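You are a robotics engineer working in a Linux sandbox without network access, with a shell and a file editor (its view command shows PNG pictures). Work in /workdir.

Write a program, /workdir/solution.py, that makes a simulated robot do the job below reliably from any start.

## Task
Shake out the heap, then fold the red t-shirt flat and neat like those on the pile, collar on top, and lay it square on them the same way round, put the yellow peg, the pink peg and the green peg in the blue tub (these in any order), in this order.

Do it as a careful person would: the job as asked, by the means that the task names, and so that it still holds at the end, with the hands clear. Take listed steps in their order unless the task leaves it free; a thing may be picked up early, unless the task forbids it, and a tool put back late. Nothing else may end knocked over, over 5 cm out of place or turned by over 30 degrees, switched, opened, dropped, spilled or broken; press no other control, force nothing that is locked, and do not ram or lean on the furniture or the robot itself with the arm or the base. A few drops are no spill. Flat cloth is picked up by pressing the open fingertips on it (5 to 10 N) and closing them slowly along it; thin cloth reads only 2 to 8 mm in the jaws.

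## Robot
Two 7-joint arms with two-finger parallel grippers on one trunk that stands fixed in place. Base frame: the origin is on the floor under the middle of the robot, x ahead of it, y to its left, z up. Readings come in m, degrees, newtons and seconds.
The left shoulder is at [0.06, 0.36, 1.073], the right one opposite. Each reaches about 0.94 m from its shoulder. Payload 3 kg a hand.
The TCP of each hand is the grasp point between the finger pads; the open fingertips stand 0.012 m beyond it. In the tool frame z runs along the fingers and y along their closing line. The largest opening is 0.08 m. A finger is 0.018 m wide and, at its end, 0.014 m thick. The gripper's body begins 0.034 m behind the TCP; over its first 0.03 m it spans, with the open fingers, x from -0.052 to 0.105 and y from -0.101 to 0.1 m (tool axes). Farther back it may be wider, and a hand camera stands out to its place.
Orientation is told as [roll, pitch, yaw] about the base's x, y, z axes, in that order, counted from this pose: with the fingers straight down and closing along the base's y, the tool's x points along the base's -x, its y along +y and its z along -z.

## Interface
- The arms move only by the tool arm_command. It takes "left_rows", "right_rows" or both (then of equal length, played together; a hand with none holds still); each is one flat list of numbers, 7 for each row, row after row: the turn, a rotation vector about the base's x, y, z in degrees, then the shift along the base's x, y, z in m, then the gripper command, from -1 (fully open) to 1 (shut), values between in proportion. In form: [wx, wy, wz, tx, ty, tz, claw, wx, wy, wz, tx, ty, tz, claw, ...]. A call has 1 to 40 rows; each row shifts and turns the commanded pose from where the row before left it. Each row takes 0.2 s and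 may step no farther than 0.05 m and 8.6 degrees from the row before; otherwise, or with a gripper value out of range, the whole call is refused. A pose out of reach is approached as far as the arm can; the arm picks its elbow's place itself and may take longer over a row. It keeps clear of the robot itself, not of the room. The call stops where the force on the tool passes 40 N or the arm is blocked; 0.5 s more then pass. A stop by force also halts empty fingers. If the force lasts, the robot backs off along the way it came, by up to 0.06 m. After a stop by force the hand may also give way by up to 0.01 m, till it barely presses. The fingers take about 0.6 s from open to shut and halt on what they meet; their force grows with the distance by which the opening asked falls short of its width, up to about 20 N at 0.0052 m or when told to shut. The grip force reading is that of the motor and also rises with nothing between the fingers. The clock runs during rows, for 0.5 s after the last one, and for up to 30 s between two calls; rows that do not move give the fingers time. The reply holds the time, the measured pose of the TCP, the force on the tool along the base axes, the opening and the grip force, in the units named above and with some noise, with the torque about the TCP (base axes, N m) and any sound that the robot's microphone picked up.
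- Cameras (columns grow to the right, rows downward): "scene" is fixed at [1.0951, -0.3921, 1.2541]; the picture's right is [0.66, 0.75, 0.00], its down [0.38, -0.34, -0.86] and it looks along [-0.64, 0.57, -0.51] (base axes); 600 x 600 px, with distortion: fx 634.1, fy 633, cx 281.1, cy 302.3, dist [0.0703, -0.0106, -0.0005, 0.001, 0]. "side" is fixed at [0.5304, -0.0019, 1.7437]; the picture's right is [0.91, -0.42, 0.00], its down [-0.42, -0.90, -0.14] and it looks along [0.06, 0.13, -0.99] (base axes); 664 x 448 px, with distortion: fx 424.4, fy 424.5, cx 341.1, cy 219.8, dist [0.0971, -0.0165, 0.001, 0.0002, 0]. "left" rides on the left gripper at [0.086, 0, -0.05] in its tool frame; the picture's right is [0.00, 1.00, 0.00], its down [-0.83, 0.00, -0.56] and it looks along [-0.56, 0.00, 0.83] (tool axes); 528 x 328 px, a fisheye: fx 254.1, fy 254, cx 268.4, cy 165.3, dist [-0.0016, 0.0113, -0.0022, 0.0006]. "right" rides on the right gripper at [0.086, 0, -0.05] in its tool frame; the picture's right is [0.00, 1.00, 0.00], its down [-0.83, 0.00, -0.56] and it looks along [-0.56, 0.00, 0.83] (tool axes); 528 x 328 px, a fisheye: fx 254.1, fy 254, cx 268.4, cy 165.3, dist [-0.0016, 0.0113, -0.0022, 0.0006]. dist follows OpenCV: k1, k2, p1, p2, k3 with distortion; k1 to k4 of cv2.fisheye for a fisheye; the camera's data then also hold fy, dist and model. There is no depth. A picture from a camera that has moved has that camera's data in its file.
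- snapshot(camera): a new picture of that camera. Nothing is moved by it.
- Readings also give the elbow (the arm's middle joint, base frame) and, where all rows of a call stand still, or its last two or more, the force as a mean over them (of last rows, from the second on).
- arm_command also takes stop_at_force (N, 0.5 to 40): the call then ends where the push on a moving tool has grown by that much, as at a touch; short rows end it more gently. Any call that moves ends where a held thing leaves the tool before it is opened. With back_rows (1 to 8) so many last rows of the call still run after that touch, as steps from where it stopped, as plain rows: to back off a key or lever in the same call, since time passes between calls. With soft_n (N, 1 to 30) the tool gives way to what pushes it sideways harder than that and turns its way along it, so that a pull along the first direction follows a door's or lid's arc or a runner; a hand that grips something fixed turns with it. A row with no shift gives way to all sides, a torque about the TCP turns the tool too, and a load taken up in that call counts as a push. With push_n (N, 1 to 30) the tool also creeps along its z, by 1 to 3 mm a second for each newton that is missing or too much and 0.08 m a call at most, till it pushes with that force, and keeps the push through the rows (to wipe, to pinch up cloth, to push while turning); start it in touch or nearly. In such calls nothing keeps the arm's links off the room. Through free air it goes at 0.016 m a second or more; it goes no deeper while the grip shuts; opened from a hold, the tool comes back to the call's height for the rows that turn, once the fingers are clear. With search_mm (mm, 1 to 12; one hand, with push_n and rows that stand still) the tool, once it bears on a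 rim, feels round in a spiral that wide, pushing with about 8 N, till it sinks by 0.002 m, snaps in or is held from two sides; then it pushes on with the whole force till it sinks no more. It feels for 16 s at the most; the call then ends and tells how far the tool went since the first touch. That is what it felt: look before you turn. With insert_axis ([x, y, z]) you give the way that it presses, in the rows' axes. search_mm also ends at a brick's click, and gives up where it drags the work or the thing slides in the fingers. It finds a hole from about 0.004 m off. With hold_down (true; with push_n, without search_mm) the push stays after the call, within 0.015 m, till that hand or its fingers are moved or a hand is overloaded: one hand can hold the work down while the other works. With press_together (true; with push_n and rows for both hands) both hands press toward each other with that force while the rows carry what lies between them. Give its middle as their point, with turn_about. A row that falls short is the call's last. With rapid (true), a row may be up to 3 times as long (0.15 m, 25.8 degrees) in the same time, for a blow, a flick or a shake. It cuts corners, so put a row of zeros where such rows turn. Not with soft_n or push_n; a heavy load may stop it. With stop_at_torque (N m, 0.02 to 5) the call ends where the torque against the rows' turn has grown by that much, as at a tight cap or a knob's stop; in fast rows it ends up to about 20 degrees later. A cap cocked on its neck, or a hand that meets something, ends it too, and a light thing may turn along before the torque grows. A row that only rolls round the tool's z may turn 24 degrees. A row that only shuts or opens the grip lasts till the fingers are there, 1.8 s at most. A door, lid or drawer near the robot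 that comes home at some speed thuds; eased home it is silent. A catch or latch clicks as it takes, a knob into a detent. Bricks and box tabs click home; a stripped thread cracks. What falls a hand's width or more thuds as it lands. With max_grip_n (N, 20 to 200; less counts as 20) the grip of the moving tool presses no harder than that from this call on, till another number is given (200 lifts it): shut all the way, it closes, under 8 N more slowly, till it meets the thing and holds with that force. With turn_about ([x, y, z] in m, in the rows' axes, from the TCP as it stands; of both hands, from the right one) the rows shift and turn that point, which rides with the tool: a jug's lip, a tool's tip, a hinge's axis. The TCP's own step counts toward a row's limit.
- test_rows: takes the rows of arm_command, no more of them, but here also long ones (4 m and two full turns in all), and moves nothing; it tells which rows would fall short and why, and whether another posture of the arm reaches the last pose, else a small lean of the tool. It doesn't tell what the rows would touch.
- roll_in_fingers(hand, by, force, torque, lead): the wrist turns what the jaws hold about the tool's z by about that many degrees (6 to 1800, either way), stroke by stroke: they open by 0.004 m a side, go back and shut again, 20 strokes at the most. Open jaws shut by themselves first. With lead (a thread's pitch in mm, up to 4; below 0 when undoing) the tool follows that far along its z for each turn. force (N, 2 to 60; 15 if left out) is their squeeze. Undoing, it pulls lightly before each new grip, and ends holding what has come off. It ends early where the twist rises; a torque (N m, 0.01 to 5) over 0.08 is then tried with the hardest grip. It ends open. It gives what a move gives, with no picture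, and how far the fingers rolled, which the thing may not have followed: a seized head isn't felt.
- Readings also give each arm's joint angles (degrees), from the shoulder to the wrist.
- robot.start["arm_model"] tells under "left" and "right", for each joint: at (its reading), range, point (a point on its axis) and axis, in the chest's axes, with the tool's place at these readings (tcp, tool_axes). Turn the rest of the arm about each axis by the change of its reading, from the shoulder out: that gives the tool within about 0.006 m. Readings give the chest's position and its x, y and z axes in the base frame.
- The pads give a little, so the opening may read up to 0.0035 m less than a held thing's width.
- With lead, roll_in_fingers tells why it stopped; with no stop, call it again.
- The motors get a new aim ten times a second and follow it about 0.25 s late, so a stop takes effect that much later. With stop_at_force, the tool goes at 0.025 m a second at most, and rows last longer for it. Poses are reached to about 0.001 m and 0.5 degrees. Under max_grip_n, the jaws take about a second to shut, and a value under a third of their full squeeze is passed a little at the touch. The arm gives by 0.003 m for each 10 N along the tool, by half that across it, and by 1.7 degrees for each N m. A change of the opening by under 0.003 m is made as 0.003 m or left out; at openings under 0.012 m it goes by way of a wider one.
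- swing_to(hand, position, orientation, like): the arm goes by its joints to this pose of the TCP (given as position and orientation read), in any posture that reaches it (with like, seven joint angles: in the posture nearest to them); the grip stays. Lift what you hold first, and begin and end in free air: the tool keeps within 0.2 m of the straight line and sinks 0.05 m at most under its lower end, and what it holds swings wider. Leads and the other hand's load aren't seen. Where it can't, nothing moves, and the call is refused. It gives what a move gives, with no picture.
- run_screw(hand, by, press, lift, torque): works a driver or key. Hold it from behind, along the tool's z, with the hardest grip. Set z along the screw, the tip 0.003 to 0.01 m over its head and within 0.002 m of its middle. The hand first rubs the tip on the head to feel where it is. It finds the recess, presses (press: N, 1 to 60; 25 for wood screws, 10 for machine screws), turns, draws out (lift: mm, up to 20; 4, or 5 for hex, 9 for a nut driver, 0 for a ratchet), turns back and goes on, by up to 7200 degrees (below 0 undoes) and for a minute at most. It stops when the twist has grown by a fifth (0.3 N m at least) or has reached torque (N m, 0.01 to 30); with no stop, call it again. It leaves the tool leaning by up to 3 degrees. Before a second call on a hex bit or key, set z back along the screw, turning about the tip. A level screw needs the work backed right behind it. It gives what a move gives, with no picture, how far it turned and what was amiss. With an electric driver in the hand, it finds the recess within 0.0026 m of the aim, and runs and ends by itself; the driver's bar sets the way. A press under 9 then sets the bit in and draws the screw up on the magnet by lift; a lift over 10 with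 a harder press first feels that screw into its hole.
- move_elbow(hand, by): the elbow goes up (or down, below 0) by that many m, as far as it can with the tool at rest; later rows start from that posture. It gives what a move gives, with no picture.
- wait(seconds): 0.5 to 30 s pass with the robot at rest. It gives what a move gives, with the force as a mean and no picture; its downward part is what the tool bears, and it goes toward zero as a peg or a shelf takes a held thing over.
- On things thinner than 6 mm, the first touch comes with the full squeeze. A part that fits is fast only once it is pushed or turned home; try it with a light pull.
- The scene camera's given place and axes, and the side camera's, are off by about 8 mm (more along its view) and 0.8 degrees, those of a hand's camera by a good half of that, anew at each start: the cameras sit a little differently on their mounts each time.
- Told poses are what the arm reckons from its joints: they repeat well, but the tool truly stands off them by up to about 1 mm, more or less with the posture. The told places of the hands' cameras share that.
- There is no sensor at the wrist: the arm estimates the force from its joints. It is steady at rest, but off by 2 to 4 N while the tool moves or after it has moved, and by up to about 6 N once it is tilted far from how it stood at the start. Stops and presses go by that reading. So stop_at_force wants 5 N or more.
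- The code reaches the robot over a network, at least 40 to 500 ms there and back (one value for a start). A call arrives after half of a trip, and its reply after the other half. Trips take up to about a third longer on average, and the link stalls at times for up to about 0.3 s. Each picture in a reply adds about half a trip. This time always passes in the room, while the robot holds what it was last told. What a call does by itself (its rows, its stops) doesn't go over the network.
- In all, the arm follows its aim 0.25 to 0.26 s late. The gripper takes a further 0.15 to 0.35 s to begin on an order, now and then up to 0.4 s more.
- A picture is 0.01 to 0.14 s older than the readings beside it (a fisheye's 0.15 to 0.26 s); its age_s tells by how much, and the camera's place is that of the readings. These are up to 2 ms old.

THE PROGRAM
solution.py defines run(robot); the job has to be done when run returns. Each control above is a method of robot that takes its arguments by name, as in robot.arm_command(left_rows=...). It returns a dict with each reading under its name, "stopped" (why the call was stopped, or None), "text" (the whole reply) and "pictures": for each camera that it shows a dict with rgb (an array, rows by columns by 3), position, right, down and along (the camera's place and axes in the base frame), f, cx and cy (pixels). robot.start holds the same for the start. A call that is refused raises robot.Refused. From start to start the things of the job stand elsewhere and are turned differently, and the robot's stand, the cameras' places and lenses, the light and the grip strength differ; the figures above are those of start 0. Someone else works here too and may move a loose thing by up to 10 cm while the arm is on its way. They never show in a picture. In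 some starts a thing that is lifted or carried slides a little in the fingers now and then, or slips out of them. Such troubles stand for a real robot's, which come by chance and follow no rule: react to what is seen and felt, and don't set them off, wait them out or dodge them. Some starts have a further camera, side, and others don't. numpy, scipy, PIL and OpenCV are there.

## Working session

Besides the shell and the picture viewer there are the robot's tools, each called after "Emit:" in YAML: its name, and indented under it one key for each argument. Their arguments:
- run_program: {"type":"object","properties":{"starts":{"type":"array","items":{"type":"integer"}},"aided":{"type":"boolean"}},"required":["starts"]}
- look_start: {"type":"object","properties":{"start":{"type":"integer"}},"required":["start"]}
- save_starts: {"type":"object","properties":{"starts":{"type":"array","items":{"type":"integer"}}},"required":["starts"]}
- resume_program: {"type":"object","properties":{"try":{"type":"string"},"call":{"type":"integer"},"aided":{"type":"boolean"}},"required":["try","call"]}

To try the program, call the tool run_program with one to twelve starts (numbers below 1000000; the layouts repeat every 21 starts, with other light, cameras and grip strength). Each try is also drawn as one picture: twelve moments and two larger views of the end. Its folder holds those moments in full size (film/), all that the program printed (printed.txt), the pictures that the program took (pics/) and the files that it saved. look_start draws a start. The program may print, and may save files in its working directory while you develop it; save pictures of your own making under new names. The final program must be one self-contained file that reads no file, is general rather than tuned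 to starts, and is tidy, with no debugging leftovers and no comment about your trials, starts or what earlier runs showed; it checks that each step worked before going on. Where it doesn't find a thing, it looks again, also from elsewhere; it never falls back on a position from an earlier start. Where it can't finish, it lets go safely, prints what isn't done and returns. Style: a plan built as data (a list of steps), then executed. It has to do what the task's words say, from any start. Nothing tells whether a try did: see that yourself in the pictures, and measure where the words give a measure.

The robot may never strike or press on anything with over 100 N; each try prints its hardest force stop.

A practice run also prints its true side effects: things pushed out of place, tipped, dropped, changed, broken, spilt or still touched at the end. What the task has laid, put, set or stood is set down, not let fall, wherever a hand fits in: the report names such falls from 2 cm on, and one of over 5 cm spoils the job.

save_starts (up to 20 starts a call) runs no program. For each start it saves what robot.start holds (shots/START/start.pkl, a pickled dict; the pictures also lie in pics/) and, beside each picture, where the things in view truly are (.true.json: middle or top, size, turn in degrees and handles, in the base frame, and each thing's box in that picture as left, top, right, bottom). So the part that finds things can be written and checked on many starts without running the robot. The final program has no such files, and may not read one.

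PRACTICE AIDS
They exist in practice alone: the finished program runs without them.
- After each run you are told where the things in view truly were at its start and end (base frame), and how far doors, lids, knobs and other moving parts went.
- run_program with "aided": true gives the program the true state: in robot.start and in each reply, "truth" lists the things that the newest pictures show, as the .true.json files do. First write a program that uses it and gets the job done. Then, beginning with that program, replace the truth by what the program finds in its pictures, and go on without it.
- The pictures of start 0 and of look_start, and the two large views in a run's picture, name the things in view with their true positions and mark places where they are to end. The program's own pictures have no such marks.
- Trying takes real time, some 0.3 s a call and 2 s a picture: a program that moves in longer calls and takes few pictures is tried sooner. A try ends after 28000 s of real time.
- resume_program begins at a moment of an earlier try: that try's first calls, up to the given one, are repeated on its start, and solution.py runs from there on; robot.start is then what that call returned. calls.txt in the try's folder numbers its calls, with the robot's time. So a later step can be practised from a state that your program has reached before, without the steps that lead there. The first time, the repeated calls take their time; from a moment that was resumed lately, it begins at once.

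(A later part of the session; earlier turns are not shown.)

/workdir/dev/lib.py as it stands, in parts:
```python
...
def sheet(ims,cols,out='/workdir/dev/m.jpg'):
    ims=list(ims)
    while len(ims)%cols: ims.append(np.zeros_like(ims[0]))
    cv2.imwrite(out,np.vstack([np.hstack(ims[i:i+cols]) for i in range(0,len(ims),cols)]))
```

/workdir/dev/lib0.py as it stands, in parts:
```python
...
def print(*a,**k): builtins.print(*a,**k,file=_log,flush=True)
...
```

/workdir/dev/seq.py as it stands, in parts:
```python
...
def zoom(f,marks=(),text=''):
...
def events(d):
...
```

View /workdir/dev/m.jpg

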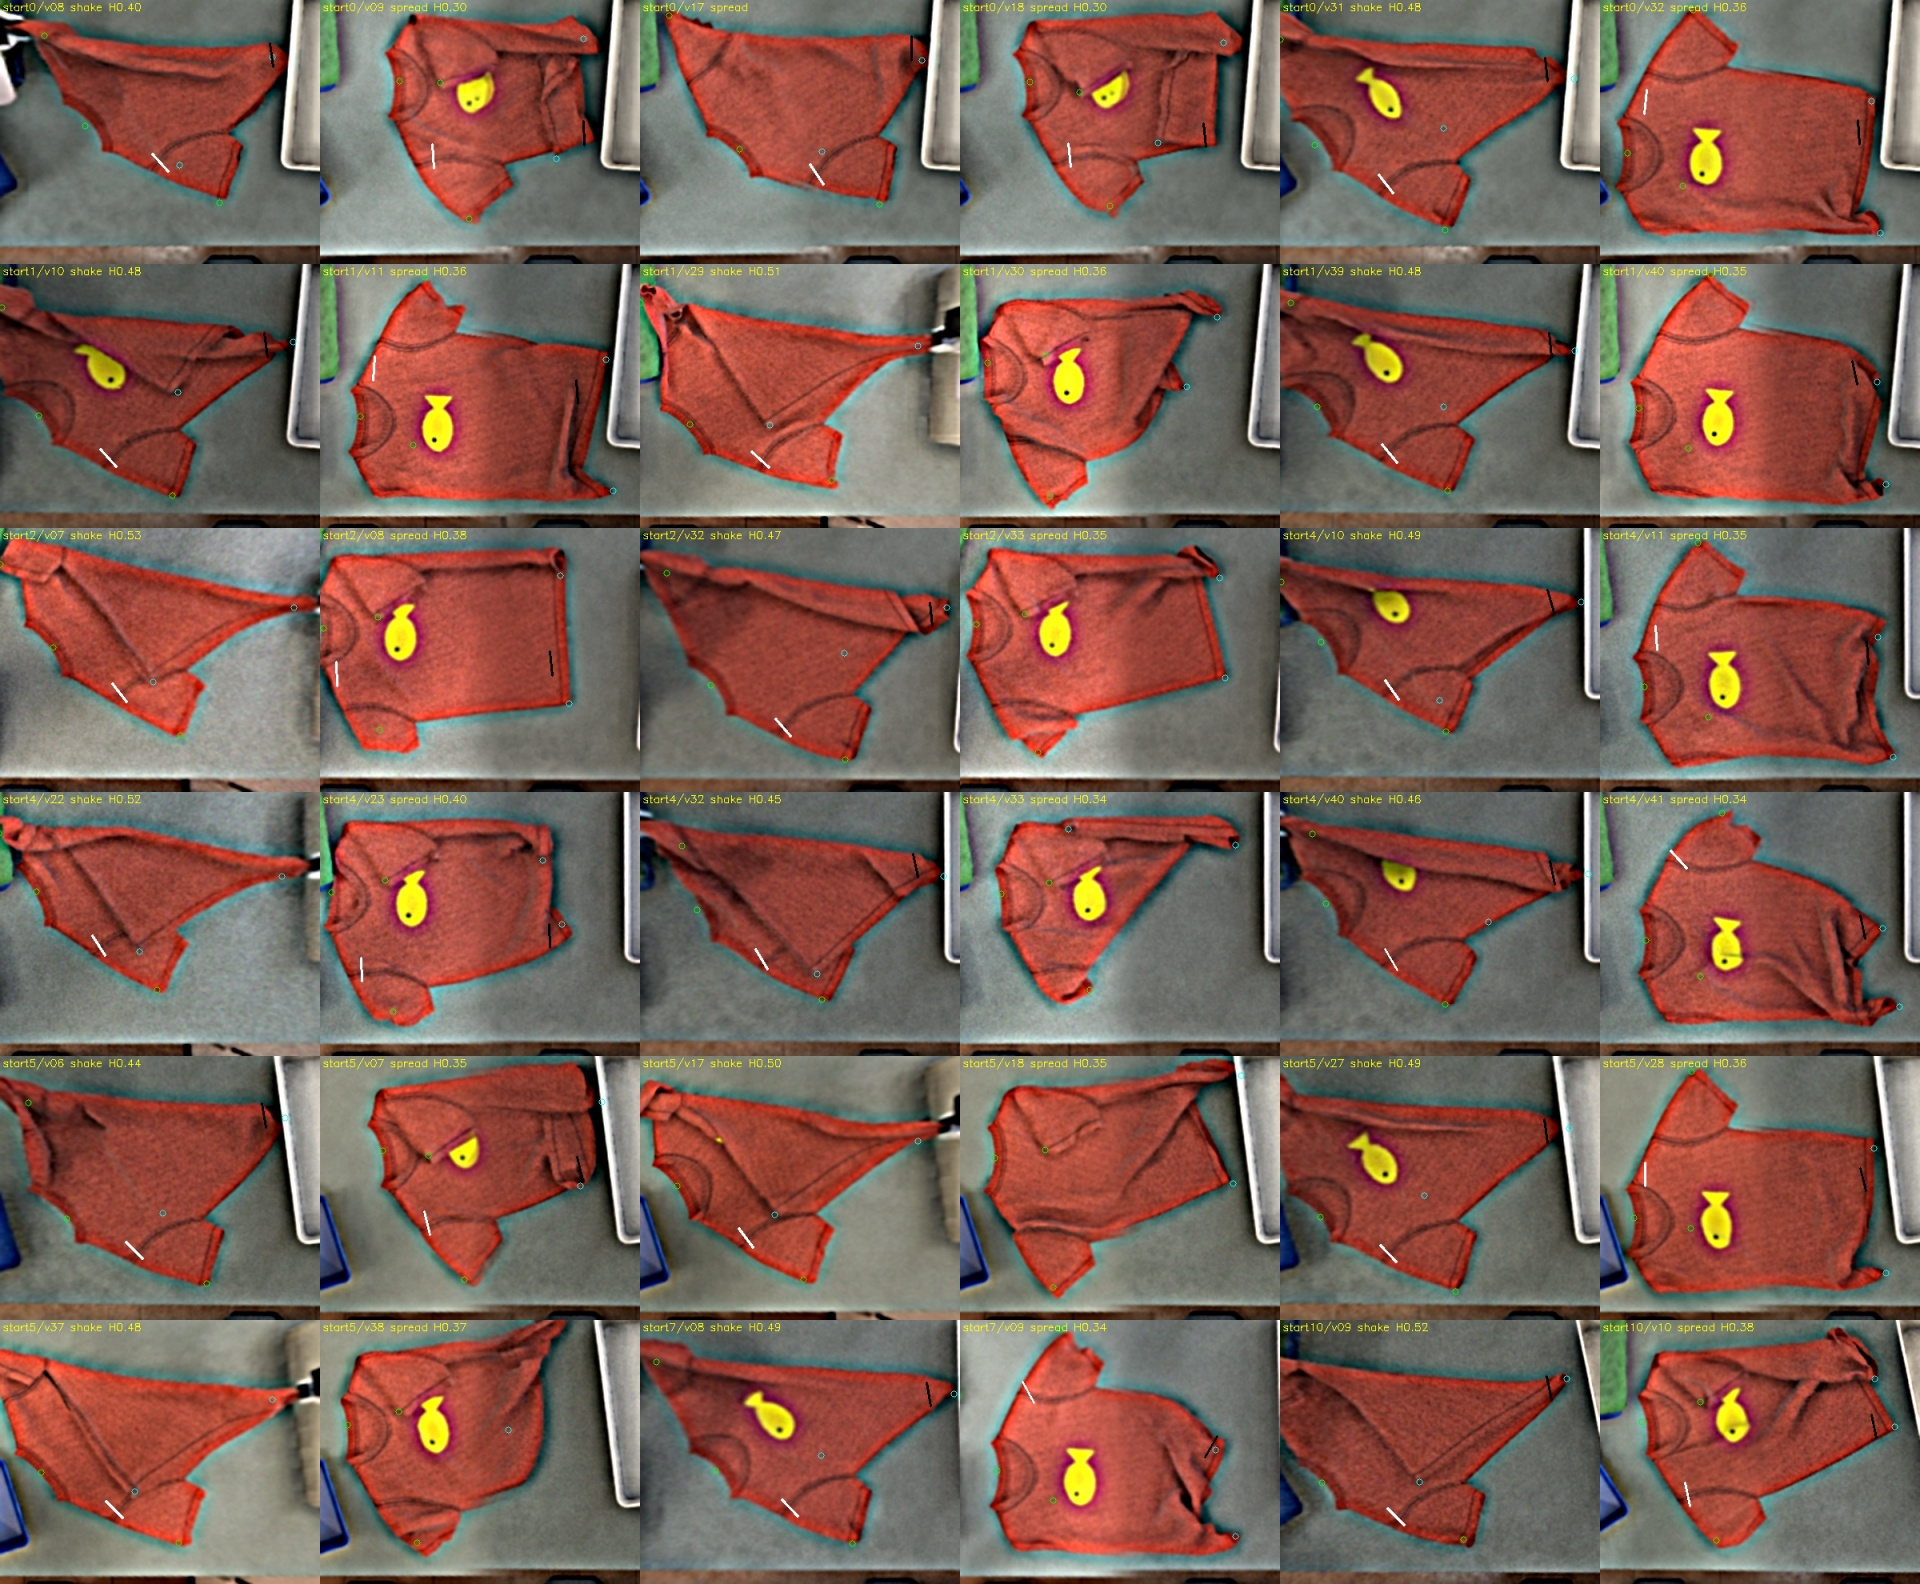

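```bash
cd /workdir && cat > dev/lays.py <<'EOF'
exec(open('/workdir/dev/seq.py').read().split("if __name__")[0])
run,key,lo,hi,cols,k=sys.argv[1],sys.argv[2],int(sys.argv[3]),int(sys.argv[4]),int(sys.argv[5]),float(sys.argv[6]); P=[]
for d in sorted(glob.glob(f'/workdir/runs/{run}*'),key=lambda d:int(d.split('start')[1])):
    P+=[b for b in events(d) if b[3]==key and b[4]]
print(len(P))
sheet([cv2.resize(zoom(*e[:3]),None,fx=k,fy=k,interpolation=cv2.INTER_AREA) for e in P[lo:hi]],cols)
EOF
python3 dev/lays.py 041 shake 0 48 8 0.6
```

```text
93
```

View /workdir/dev/m.jpg

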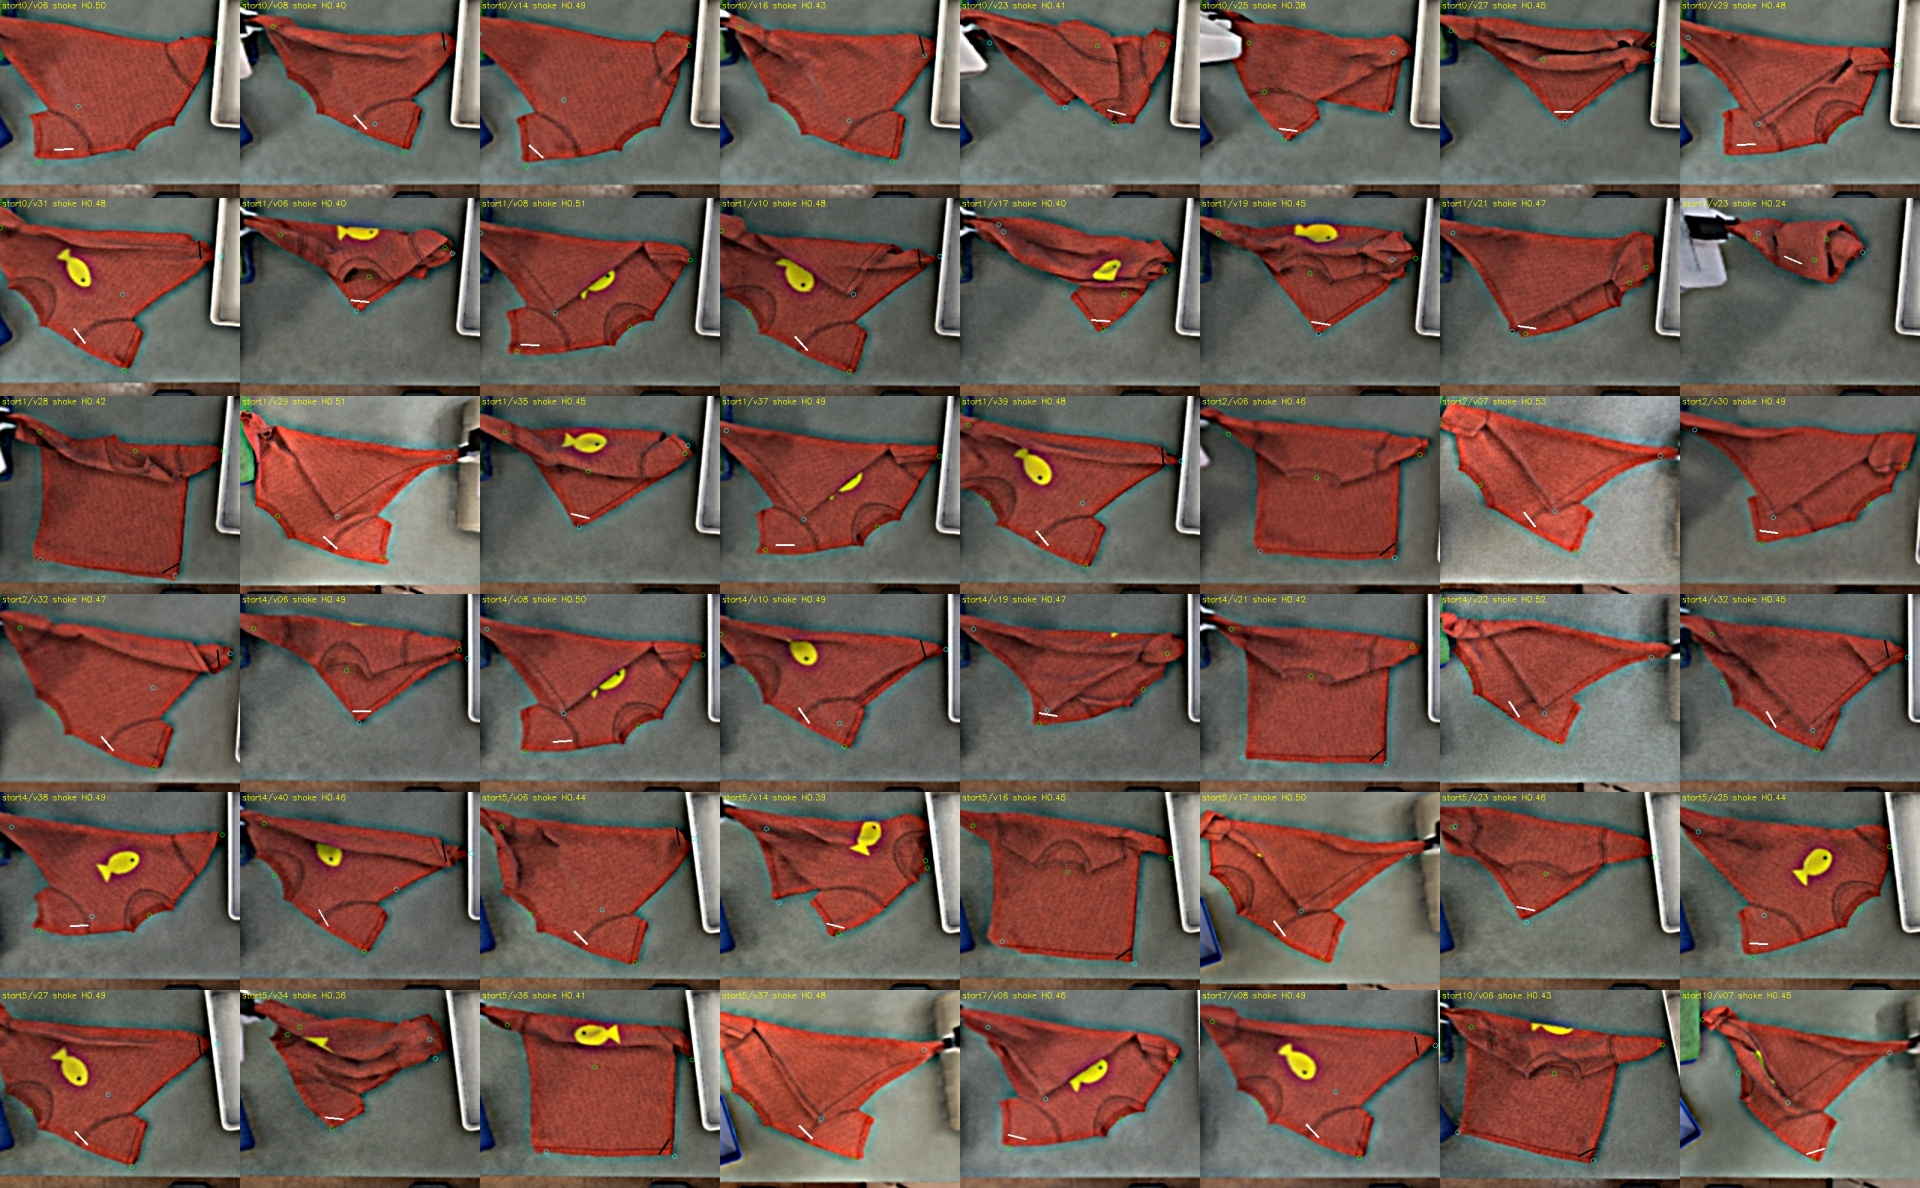

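```bash
cd /workdir && cat > dev/folds.py <<'EOF'
exec(open('/workdir/dev/seq.py').read().split("if __name__")[0])
run,lo,hi=sys.argv[1],int(sys.argv[2]),int(sys.argv[3]); P=[]
for d in sorted(glob.glob(f'/workdir/runs/{run}*'),key=lambda d:int(d.split('start')[1])):
    ev=events(d)
    P+=[(ev[i-1],ev[i],ev[i+1] if i+1<len(ev) and ev[i+1][3]=='fold' else None) for i in range(len(ev)) if ev[i][3]=='fold' and ev[i][4]]
print(len(P))
sheet([cv2.resize(zoom(*e[:3]) if e else np.zeros((HH,WW,3),np.uint8),None,fx=0.8,fy=0.8,interpolation=cv2.INTER_AREA) for p in P[lo:hi] for e in p],6)
EOF
python3 dev/folds.py 041 0 18; grep -h -E "^(SHAPE|FOLD)" runs/041_start{0,1,2,4,5,7,10,12,13,18,20}/log.txt | cut -c1-150 | uniq | awk '/^FOLD/{print $1,$2; next} {print}' | sed -E 's/([0-9]\.[0-9]{3})[0-9]+/\1/g' | awk '/^FOLD/{printf "\n%s: ", $0; n=0; next} n<2{sub(/SHAPE \[[^]]*\]/,""); printf "%s |", $0; n++}'
```

```text
17

FOLD 1:  66.801 [0.438 0.178] fill 0.876 print 0.073 -0.004 0.003 | 0.0 [0.222 0.212] fill 0.849 print -0.027 -0.010 0.002 |
FOLD 1:  71.354 [0.436 0.191] fill 0.883 print 0.066 -0.024 0.002 | 71.253 [0.434 0.19 ] fill 0.891 print 0.065 -0.025 0.002 |
FOLD -1:  64.558 [0.441 0.171] fill 0.895 print 0.075 -0.000 0.003 | 360.0 [0.22  0.194] fill 0.887 print -0.025 0.003 0.003 |
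FOLD 1:  64.290 [0.441 0.178] fill 0.882 print 0.076 -0.008 0.003 | 6.072 [0.23  0.216] fill 0.859 print -0.022 -0.003 0.002 |
FOLD 1:  67.263 [0.434 0.187] fill 0.880 print 0.068 -0.017 0.003 | 1.041 [0.243 0.208] fill 0.879 print -0.031 -0.026 0.002 |
FOLD -1:  62.987 [0.431 0.171] fill 0.936 print 0.073 -0.000 0.003 | 0.0 [0.236 0.186] fill 0.909 print -0.017 -0.004 0.003 |
FOLD 1:  63.434 [0.373 0.201] fill 0.734 print 0.043 0.017 0.001 | 64.470 [0.371 0.201] fill 0.740 print 0.043 0.012 0.001 |
FOLD 1: 
FOLD -1:  65.885 [0.44  0.181] fill 0.909 print 0.068 0.003 0.001 | 3.366 [0.233 0.202] fill 0.885 print -0.029 -0.004 0.002 |
FOLD 1:  68.552 [0.436 0.189] fill 0.903 print 0.073 -0.010 0.002 | 2.202 [0.238 0.206] fill 0.891 print -0.019 -0.019 0.002 |
FOLD -1:  65.095 [0.432 0.171] fill 0.888 print 0.074 -0.005 0.003 | 0.0 [0.252 0.178] fill 0.891 print -0.020 -0.005 0.002 |
FOLD -1:  60.303 [0.425 0.181] fill 0.843 print 0.073 0.009 0.003 | 60.494 [0.425 0.182] fill 0.842 print 0.073 0.009 0.003 |
FOLD -1:  63.824 [0.435 0.182] fill 0.890 print 0.069 0.022 0.003 |
FOLD 1:  63.904 [0.442 0.184] fill 0.861 print 0.072 0.002 0.002 | 1.636 [0.236 0.2  ] fill 0.848 print -0.024 -0.003 0.003 |
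FOLD 1:  68.442 [0.415 0.172] fill 0.907 print 0.074 -0.014 0.002 | 88.531 [0.196 0.235] fill 0.868 print -0.017 0.012 0.002 |
FOLD -1:  65.556 [0.439 0.184] fill 0.851 print 0.062 0.021 0.002 | 65.733 [0.437 0.184] fill 0.854 print 0.062 0.021 0.002 |
FOLD -1:  64.103 [0.43  0.163] fill 0.910 print 0.071 0.006 0.003 | 360.0 [0.222 0.176] fill 0.914 print -0.022 0.005 0.002 |
```

```bash
cd /workdir && wc -l src/*.py && cat src/a_head.py src/b_arms.py
```

```text
   79 src/a_head.py
  168 src/b_arms.py
  211 src/c_view.py
   96 src/d_pattern.py
  159 src/e_station.py
  414 src/f_cloth.py
  262 src/g_pile.py
  138 src/h_pegs.py
   60 src/z_plan.py
 1587 total
"""Shake out a t-shirt, fold it, lay it on the pile, and put three pegs in a tub.

All places are in the table's frame: the base frame turned about z, so that x
runs from the near edge into the table and y along that edge to the left.
A pose is [x, y, z, yaw, lean_x, lean_y] in m and degrees: yaw is the heading in
which the hand's camera faces, and the fingers lean from straight down towards
(lean_x, lean_y).
"""
import collections
import contextlib
import functools
import itertools

import cv2
import numpy as np
from scipy import ndimage, optimize
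from scipy.spatial.transform import Rotation

HANDS = ("left", "right")
OTHER = {"left": "right", "right": "left"}
SIDE = {"left": 1, "right": -1}
UP = np.array([0.0, 0.0, 1.0])
FINGERS_DOWN = np.diag([-1.0, 1.0, -1.0])
FULL_GAP = 0.08
TIP = 0.012                      # the fingertips stand this far beyond the TCP


class Trouble(Exception):
    """A step did not work out."""


# ------------------------------------------------------------------ geometry

def heading(v):
    v = np.asarray(v)
    return np.degrees(np.arctan2(v[..., 1], v[..., 0]))


def towards(angle):
    return np.stack([np.cos(np.radians(angle)), np.sin(np.radians(angle))], axis=-1)


def dot(a, b):
    return (a * b).sum(axis=-1, keepdims=True)


def unit(v):
    v = np.asarray(v, float)
    return v / np.sqrt(np.maximum(dot(v, v), 1e-18))


def wrap(angle, about=0.0, period=360.0):
    return (angle - about + period / 2) % period - period / 2 + about


def turn(angle):
    c, s = towards(angle)
    return np.array([[c, -s, 0.0], [s, c, 0.0], [0.0, 0.0, 1.0]])


def pose(xy, z, yaw, lean=(0.0, 0.0)):
    p = np.empty(np.shape(xy)[:-1] + (6,))
    p[..., :2], p[..., 2], p[..., 3], p[..., 4:] = xy, z, yaw, lean
    return p


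def shifted(p, dx=0.0, dy=0.0, dz=0.0):
    return p + np.array([dx, dy, dz, 0.0, 0.0, 0.0])


def at_height(p, z):
    return shifted(p, dz=z - p[2])


def tool_axes(p):
    poses = np.reshape(p, (-1, 6))
    lean = Rotation.from_rotvec(poses[:, [5, 4, 3]] * (1, -1, 0), degrees=True)
    yaw = Rotation.from_rotvec(poses[:, [5, 4, 3]] * (0, 0, 1), degrees=True)
    return ((lean * yaw).as_matrix() @ FINGERS_DOWN).reshape(np.shape(p)[:-1] + (3, 3))

# ---------------------------------------------------------------------- arms

UPPER_ARM, FOREARM, WRIST_TO_TCP, WRIST_OFFSET = 0.3266, 0.3928, 0.207, 0.088
FOREARM_KINK = np.radians(12.1)
ARM_RADIUS, ARM_MARGIN = 0.065, 0.035
STRETCH = 0.708                  # shoulder to wrist, a little short of straight
YAW_RANGE = (-95.0, 185.0)       # of the right hand against its arm; the left is mirrored
# Balls (x, y, z, radius in tool axes) that cover the hand, and the corners of its underside.
HAND_BALLS = np.array([[0, y, -0.07, 0.04] for y in (-0.07, 0, 0.07)]
                      + [[0.086, 0, -0.06, 0.03], [-0.035, 0, -0.06, 0.025], [0, 0, -0.01, 0.025]]
                      + [[0, 0, z, 0.06] for z in (-0.14, -0.2, -0.25)])
UNDERSIDE = np.array([[x, y, -0.034] for x in (-0.03, 0.03) for y in (-0.1, -0.05, 0.05, 0.1)]
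                     + [[x, y, -0.034] for x in (-0.052, 0.068, 0.105) for y in (-0.025, 0.025)])


class Arms:
    """Both arms: what they can reach, and moves along lists of poses."""

    def __init__(self, robot):
        self.robot = robot
        self.last = robot.start
        self.frame = 0.0
        self.gap = {h: FULL_GAP if self.last[h + "_finger_gap"] > 0.02 else 0.0 for h in HANDS}

    # -- model

    def shoulder(self, hand):
        return turn(-self.frame) @ np.array([0.06, 0.36 * SIDE[hand], 1.073])

    def bearing(self, hand, xy):
        return heading(np.asarray(xy)[..., :2] - self.shoulder(hand)[:2])

    def limb(self, hand, p):
        """Elbow and wrist at these poses, with the elbow up, and the reach to spare."""
        shoulder, z = self.shoulder(hand), tool_axes(p)[..., 2]
        flange = p[..., :3] - WRIST_TO_TCP * z
        forearm = flange - shoulder
        for _ in range(3):
            wrist = flange - WRIST_OFFSET * unit(forearm - z * dot(forearm, z))
            span = wrist - shoulder
            out, needed = unit(span * (1 - UP)), np.sqrt(dot(span, span))
            length = np.minimum(needed, UPPER_ARM + FOREARM - 1e-3)
            rise = np.arctan2(span[..., 2:], dot(span, out)) + np.arccos(np.clip(
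                (UPPER_ARM ** 2 + length ** 2 - FOREARM ** 2) / (2 * UPPER_ARM * length), -1, 1))
            elbow = shoulder + UPPER_ARM * (out * np.cos(rise) + UP * np.sin(rise))
            slope = np.arctan2((wrist - elbow)[..., 2:], dot(wrist - elbow, out)) - FOREARM_KINK
            bent = out * np.cos(slope) + UP * np.sin(slope)
            forearm = np.where(dot(bent, z) > 0.95, forearm, bent)
        return elbow, wrist, STRETCH - needed[..., 0]

    def reaches(self, hand, p, spare=0.0):
        twist = -SIDE[hand] * (p[..., 3] - self.bearing(hand, p))
        return (twist > YAW_RANGE[0] - 0.1) & (twist < YAW_RANGE[1] + 0.1) & (self.limb(hand, p)[2] >= spare)

    def balls(self, hand, p):
        """Balls that cover the hand and, in the last six, the forearm."""
        elbow, wrist, _ = self.limb(hand, p)
        arm = [[*(wrist + (elbow - wrist) * t), ARM_RADIUS] for t in np.linspace(0, 1, 6)]
        centres = p[:3] + HAND_BALLS[:, :3] @ tool_axes(p).T
        return np.vstack([np.column_stack([centres, HAND_BALLS[:, 3]]), arm])

    def room_between(self, poses):
        """How much nearer the arms could come before the robot holds them apart."""
        a, b = (self.balls(h, poses[h]) for h in HANDS)
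        a[-6:, 3] += ARM_MARGIN
        b[-6:, 3] += ARM_MARGIN
        return (np.linalg.norm(a[:, None, :3] - b[:, :3], axis=2) - a[:, None, 3] - b[:, 3]).min()

    def leaning(self, hand, xy, z, yaw, least=0.0, besides=(0.0, 0.0), out=None):
        """The pose that reaches this place with the least lean outward (or to the heading out)."""
        leans = np.arange(least, 71.0, 2.5)[:, None] * towards(self.bearing(hand, xy) if out is None else out)
        poses = pose(np.broadcast_to(xy, leans.shape), z, yaw, leans + besides)
        spare = self.limb(hand, poses)[2]
        return poses[np.minimum(spare, 0.0).argmax()]

    def unwound(self, hand, xy, yaw):
        """The same heading, counted from the middle of the wrist's range."""
        return wrap(yaw, self.bearing(hand, xy) - SIDE[hand] * np.mean(YAW_RANGE))

    def yaw_within_range(self, hand, xy, yaw):
        bearing = self.bearing(hand, xy)
        return bearing - SIDE[hand] * np.clip(-SIDE[hand] * (yaw - bearing), *YAW_RANGE)

    # -- readings

    def pose(self, hand):
        back = turn(-self.frame)
        xyz = back @ self.last[hand + "_position"]
        tilt = back @ Rotation.from_euler("xyz", self.last[hand + "_orientation"], degrees=True).as_matrix()
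        z = -tilt[:, 2]
        lean = unit(z[:2]) * np.degrees(np.arccos(np.clip(-z[2], -1, 1)))
        upright = Rotation.from_rotvec([-lean[1], lean[0], 0.0], degrees=True).as_matrix() @ tilt
        return pose(xyz[:2], xyz[2], self.unwound(hand, xyz, heading(upright[:, 0])), lean)

    def opening(self, hand):
        return self.last[hand + "_finger_gap"]

    # -- moves

    def _send(self, rows, **options):
        self.last = self.robot.arm_command(
            **{h + "_rows": [float(x) for x in np.ravel(r)] for h, r in rows.items()}, **options)
        return self.last["stopped"]

    def move(self, ways, speed=0.22, gaps=None, rest=0, **options):
        """Move the hands together through their lists of poses (speed in m/s).

        gaps gives the openings to take on the way. Returns whether a touch that was
        asked for ended the move; any other stop, or falling short, is a Trouble.
        """
        ways = {h: [self.pose(h), *np.atleast_2d(w)] for h, w in ways.items()}
        legs = len(next(iter(ways.values()))) - 1
        speeds = np.broadcast_to(speed, legs)
        most_turn = 24.0 if options.get("rapid") else 8.0
        paths = {h: [w[0]] for h, w in ways.items()}
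        for i in range(legs):
            steps = [w[i + 1] - w[i] for w in ways.values()]
            count = max(1, *(int(np.ceil(max(np.linalg.norm(s[:3]) / (speeds[i] * 0.2),
                                             (abs(s[3]) + np.hypot(s[4], s[5])) / most_turn) - 1e-6))
                             for s in steps))
            for h, w in ways.items():
                paths[h] += [w[i] + (w[i + 1] - w[i]) * (k + 1) / count for k in range(count)]
        self.gap.update(gaps or {})
        rows, forth = {}, turn(self.frame)
        for h, path in paths.items():
            path += [path[-1]] * rest
            rows[h] = [[*forth @ Rotation.from_matrix(tool_axes(b) @ tool_axes(a).T).as_rotvec(degrees=True),
                        *forth @ (b[:3] - a[:3]), 1 - 2 * self.gap[h] / FULL_GAP]
                       for a, b in zip(path, path[1:])]
        for first in range(0, len(next(iter(rows.values()))), 40):
            stopped = self._send({h: r[first:first + 40] for h, r in rows.items()}, **options)
            if stopped and "as much as was asked" in stopped:
                return True
            if stopped:
                raise Trouble(stopped)
        for h, w in ways.items():
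            if "push_n" not in options and np.linalg.norm(self.pose(h)[:3] - w[-1][:3]) > 0.02:
                raise Trouble(f"the {h} hand fell short of {w[-1].round(3)} at {self.pose(h).round(3)}")
        if not options:
            self.raise_elbows(ways)
        return False

    def raise_elbows(self, hands):
        """Bring back an elbow that has swung out, once the arms have room."""
        poses = {h: self.pose(h) for h in HANDS}
        for h in hands:
            off = self.limb(h, poses[h])[0] - turn(-self.frame) @ self.last[h + "_elbow"]
            if np.linalg.norm(off) > 0.09 and off[2] > 0.015 and self.room_between(poses) > 0.06:
                note('ELBOW', h, off, self.last[h + '_joint angles'])  #dev
                self.last = self.robot.move_elbow(hand=h, by=float(off[2]))

    def feel(self, hand, p, speed=0.012):
        """Go gently towards a pose till something is touched; returns how much of the way is left."""
        self.move({hand: p}, speed=speed, stop_at_force=6)
        return np.linalg.norm(self.pose(hand)[:3] - p[:3])

    def jaws(self, gaps, wait_rows=0, **options):
        """Set the openings with the hands at rest, after wait_rows rows as they are."""
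        rows = {h: [[0] * 6 + [1 - 2 * g / FULL_GAP] for g in [self.gap[h]] * wait_rows + [gap]]
                for h, gap in gaps.items()}
        self.gap.update(gaps)
        return self._send(rows, **options)

    def shake(self, hands, strokes=3, depth=0.11):
        self.move({h: [shifted(self.pose(h), dz=dz) for dz in (-depth, 0.0) * strokes] for h in hands},
                  speed=0.7, rest=2, rapid=True)
```

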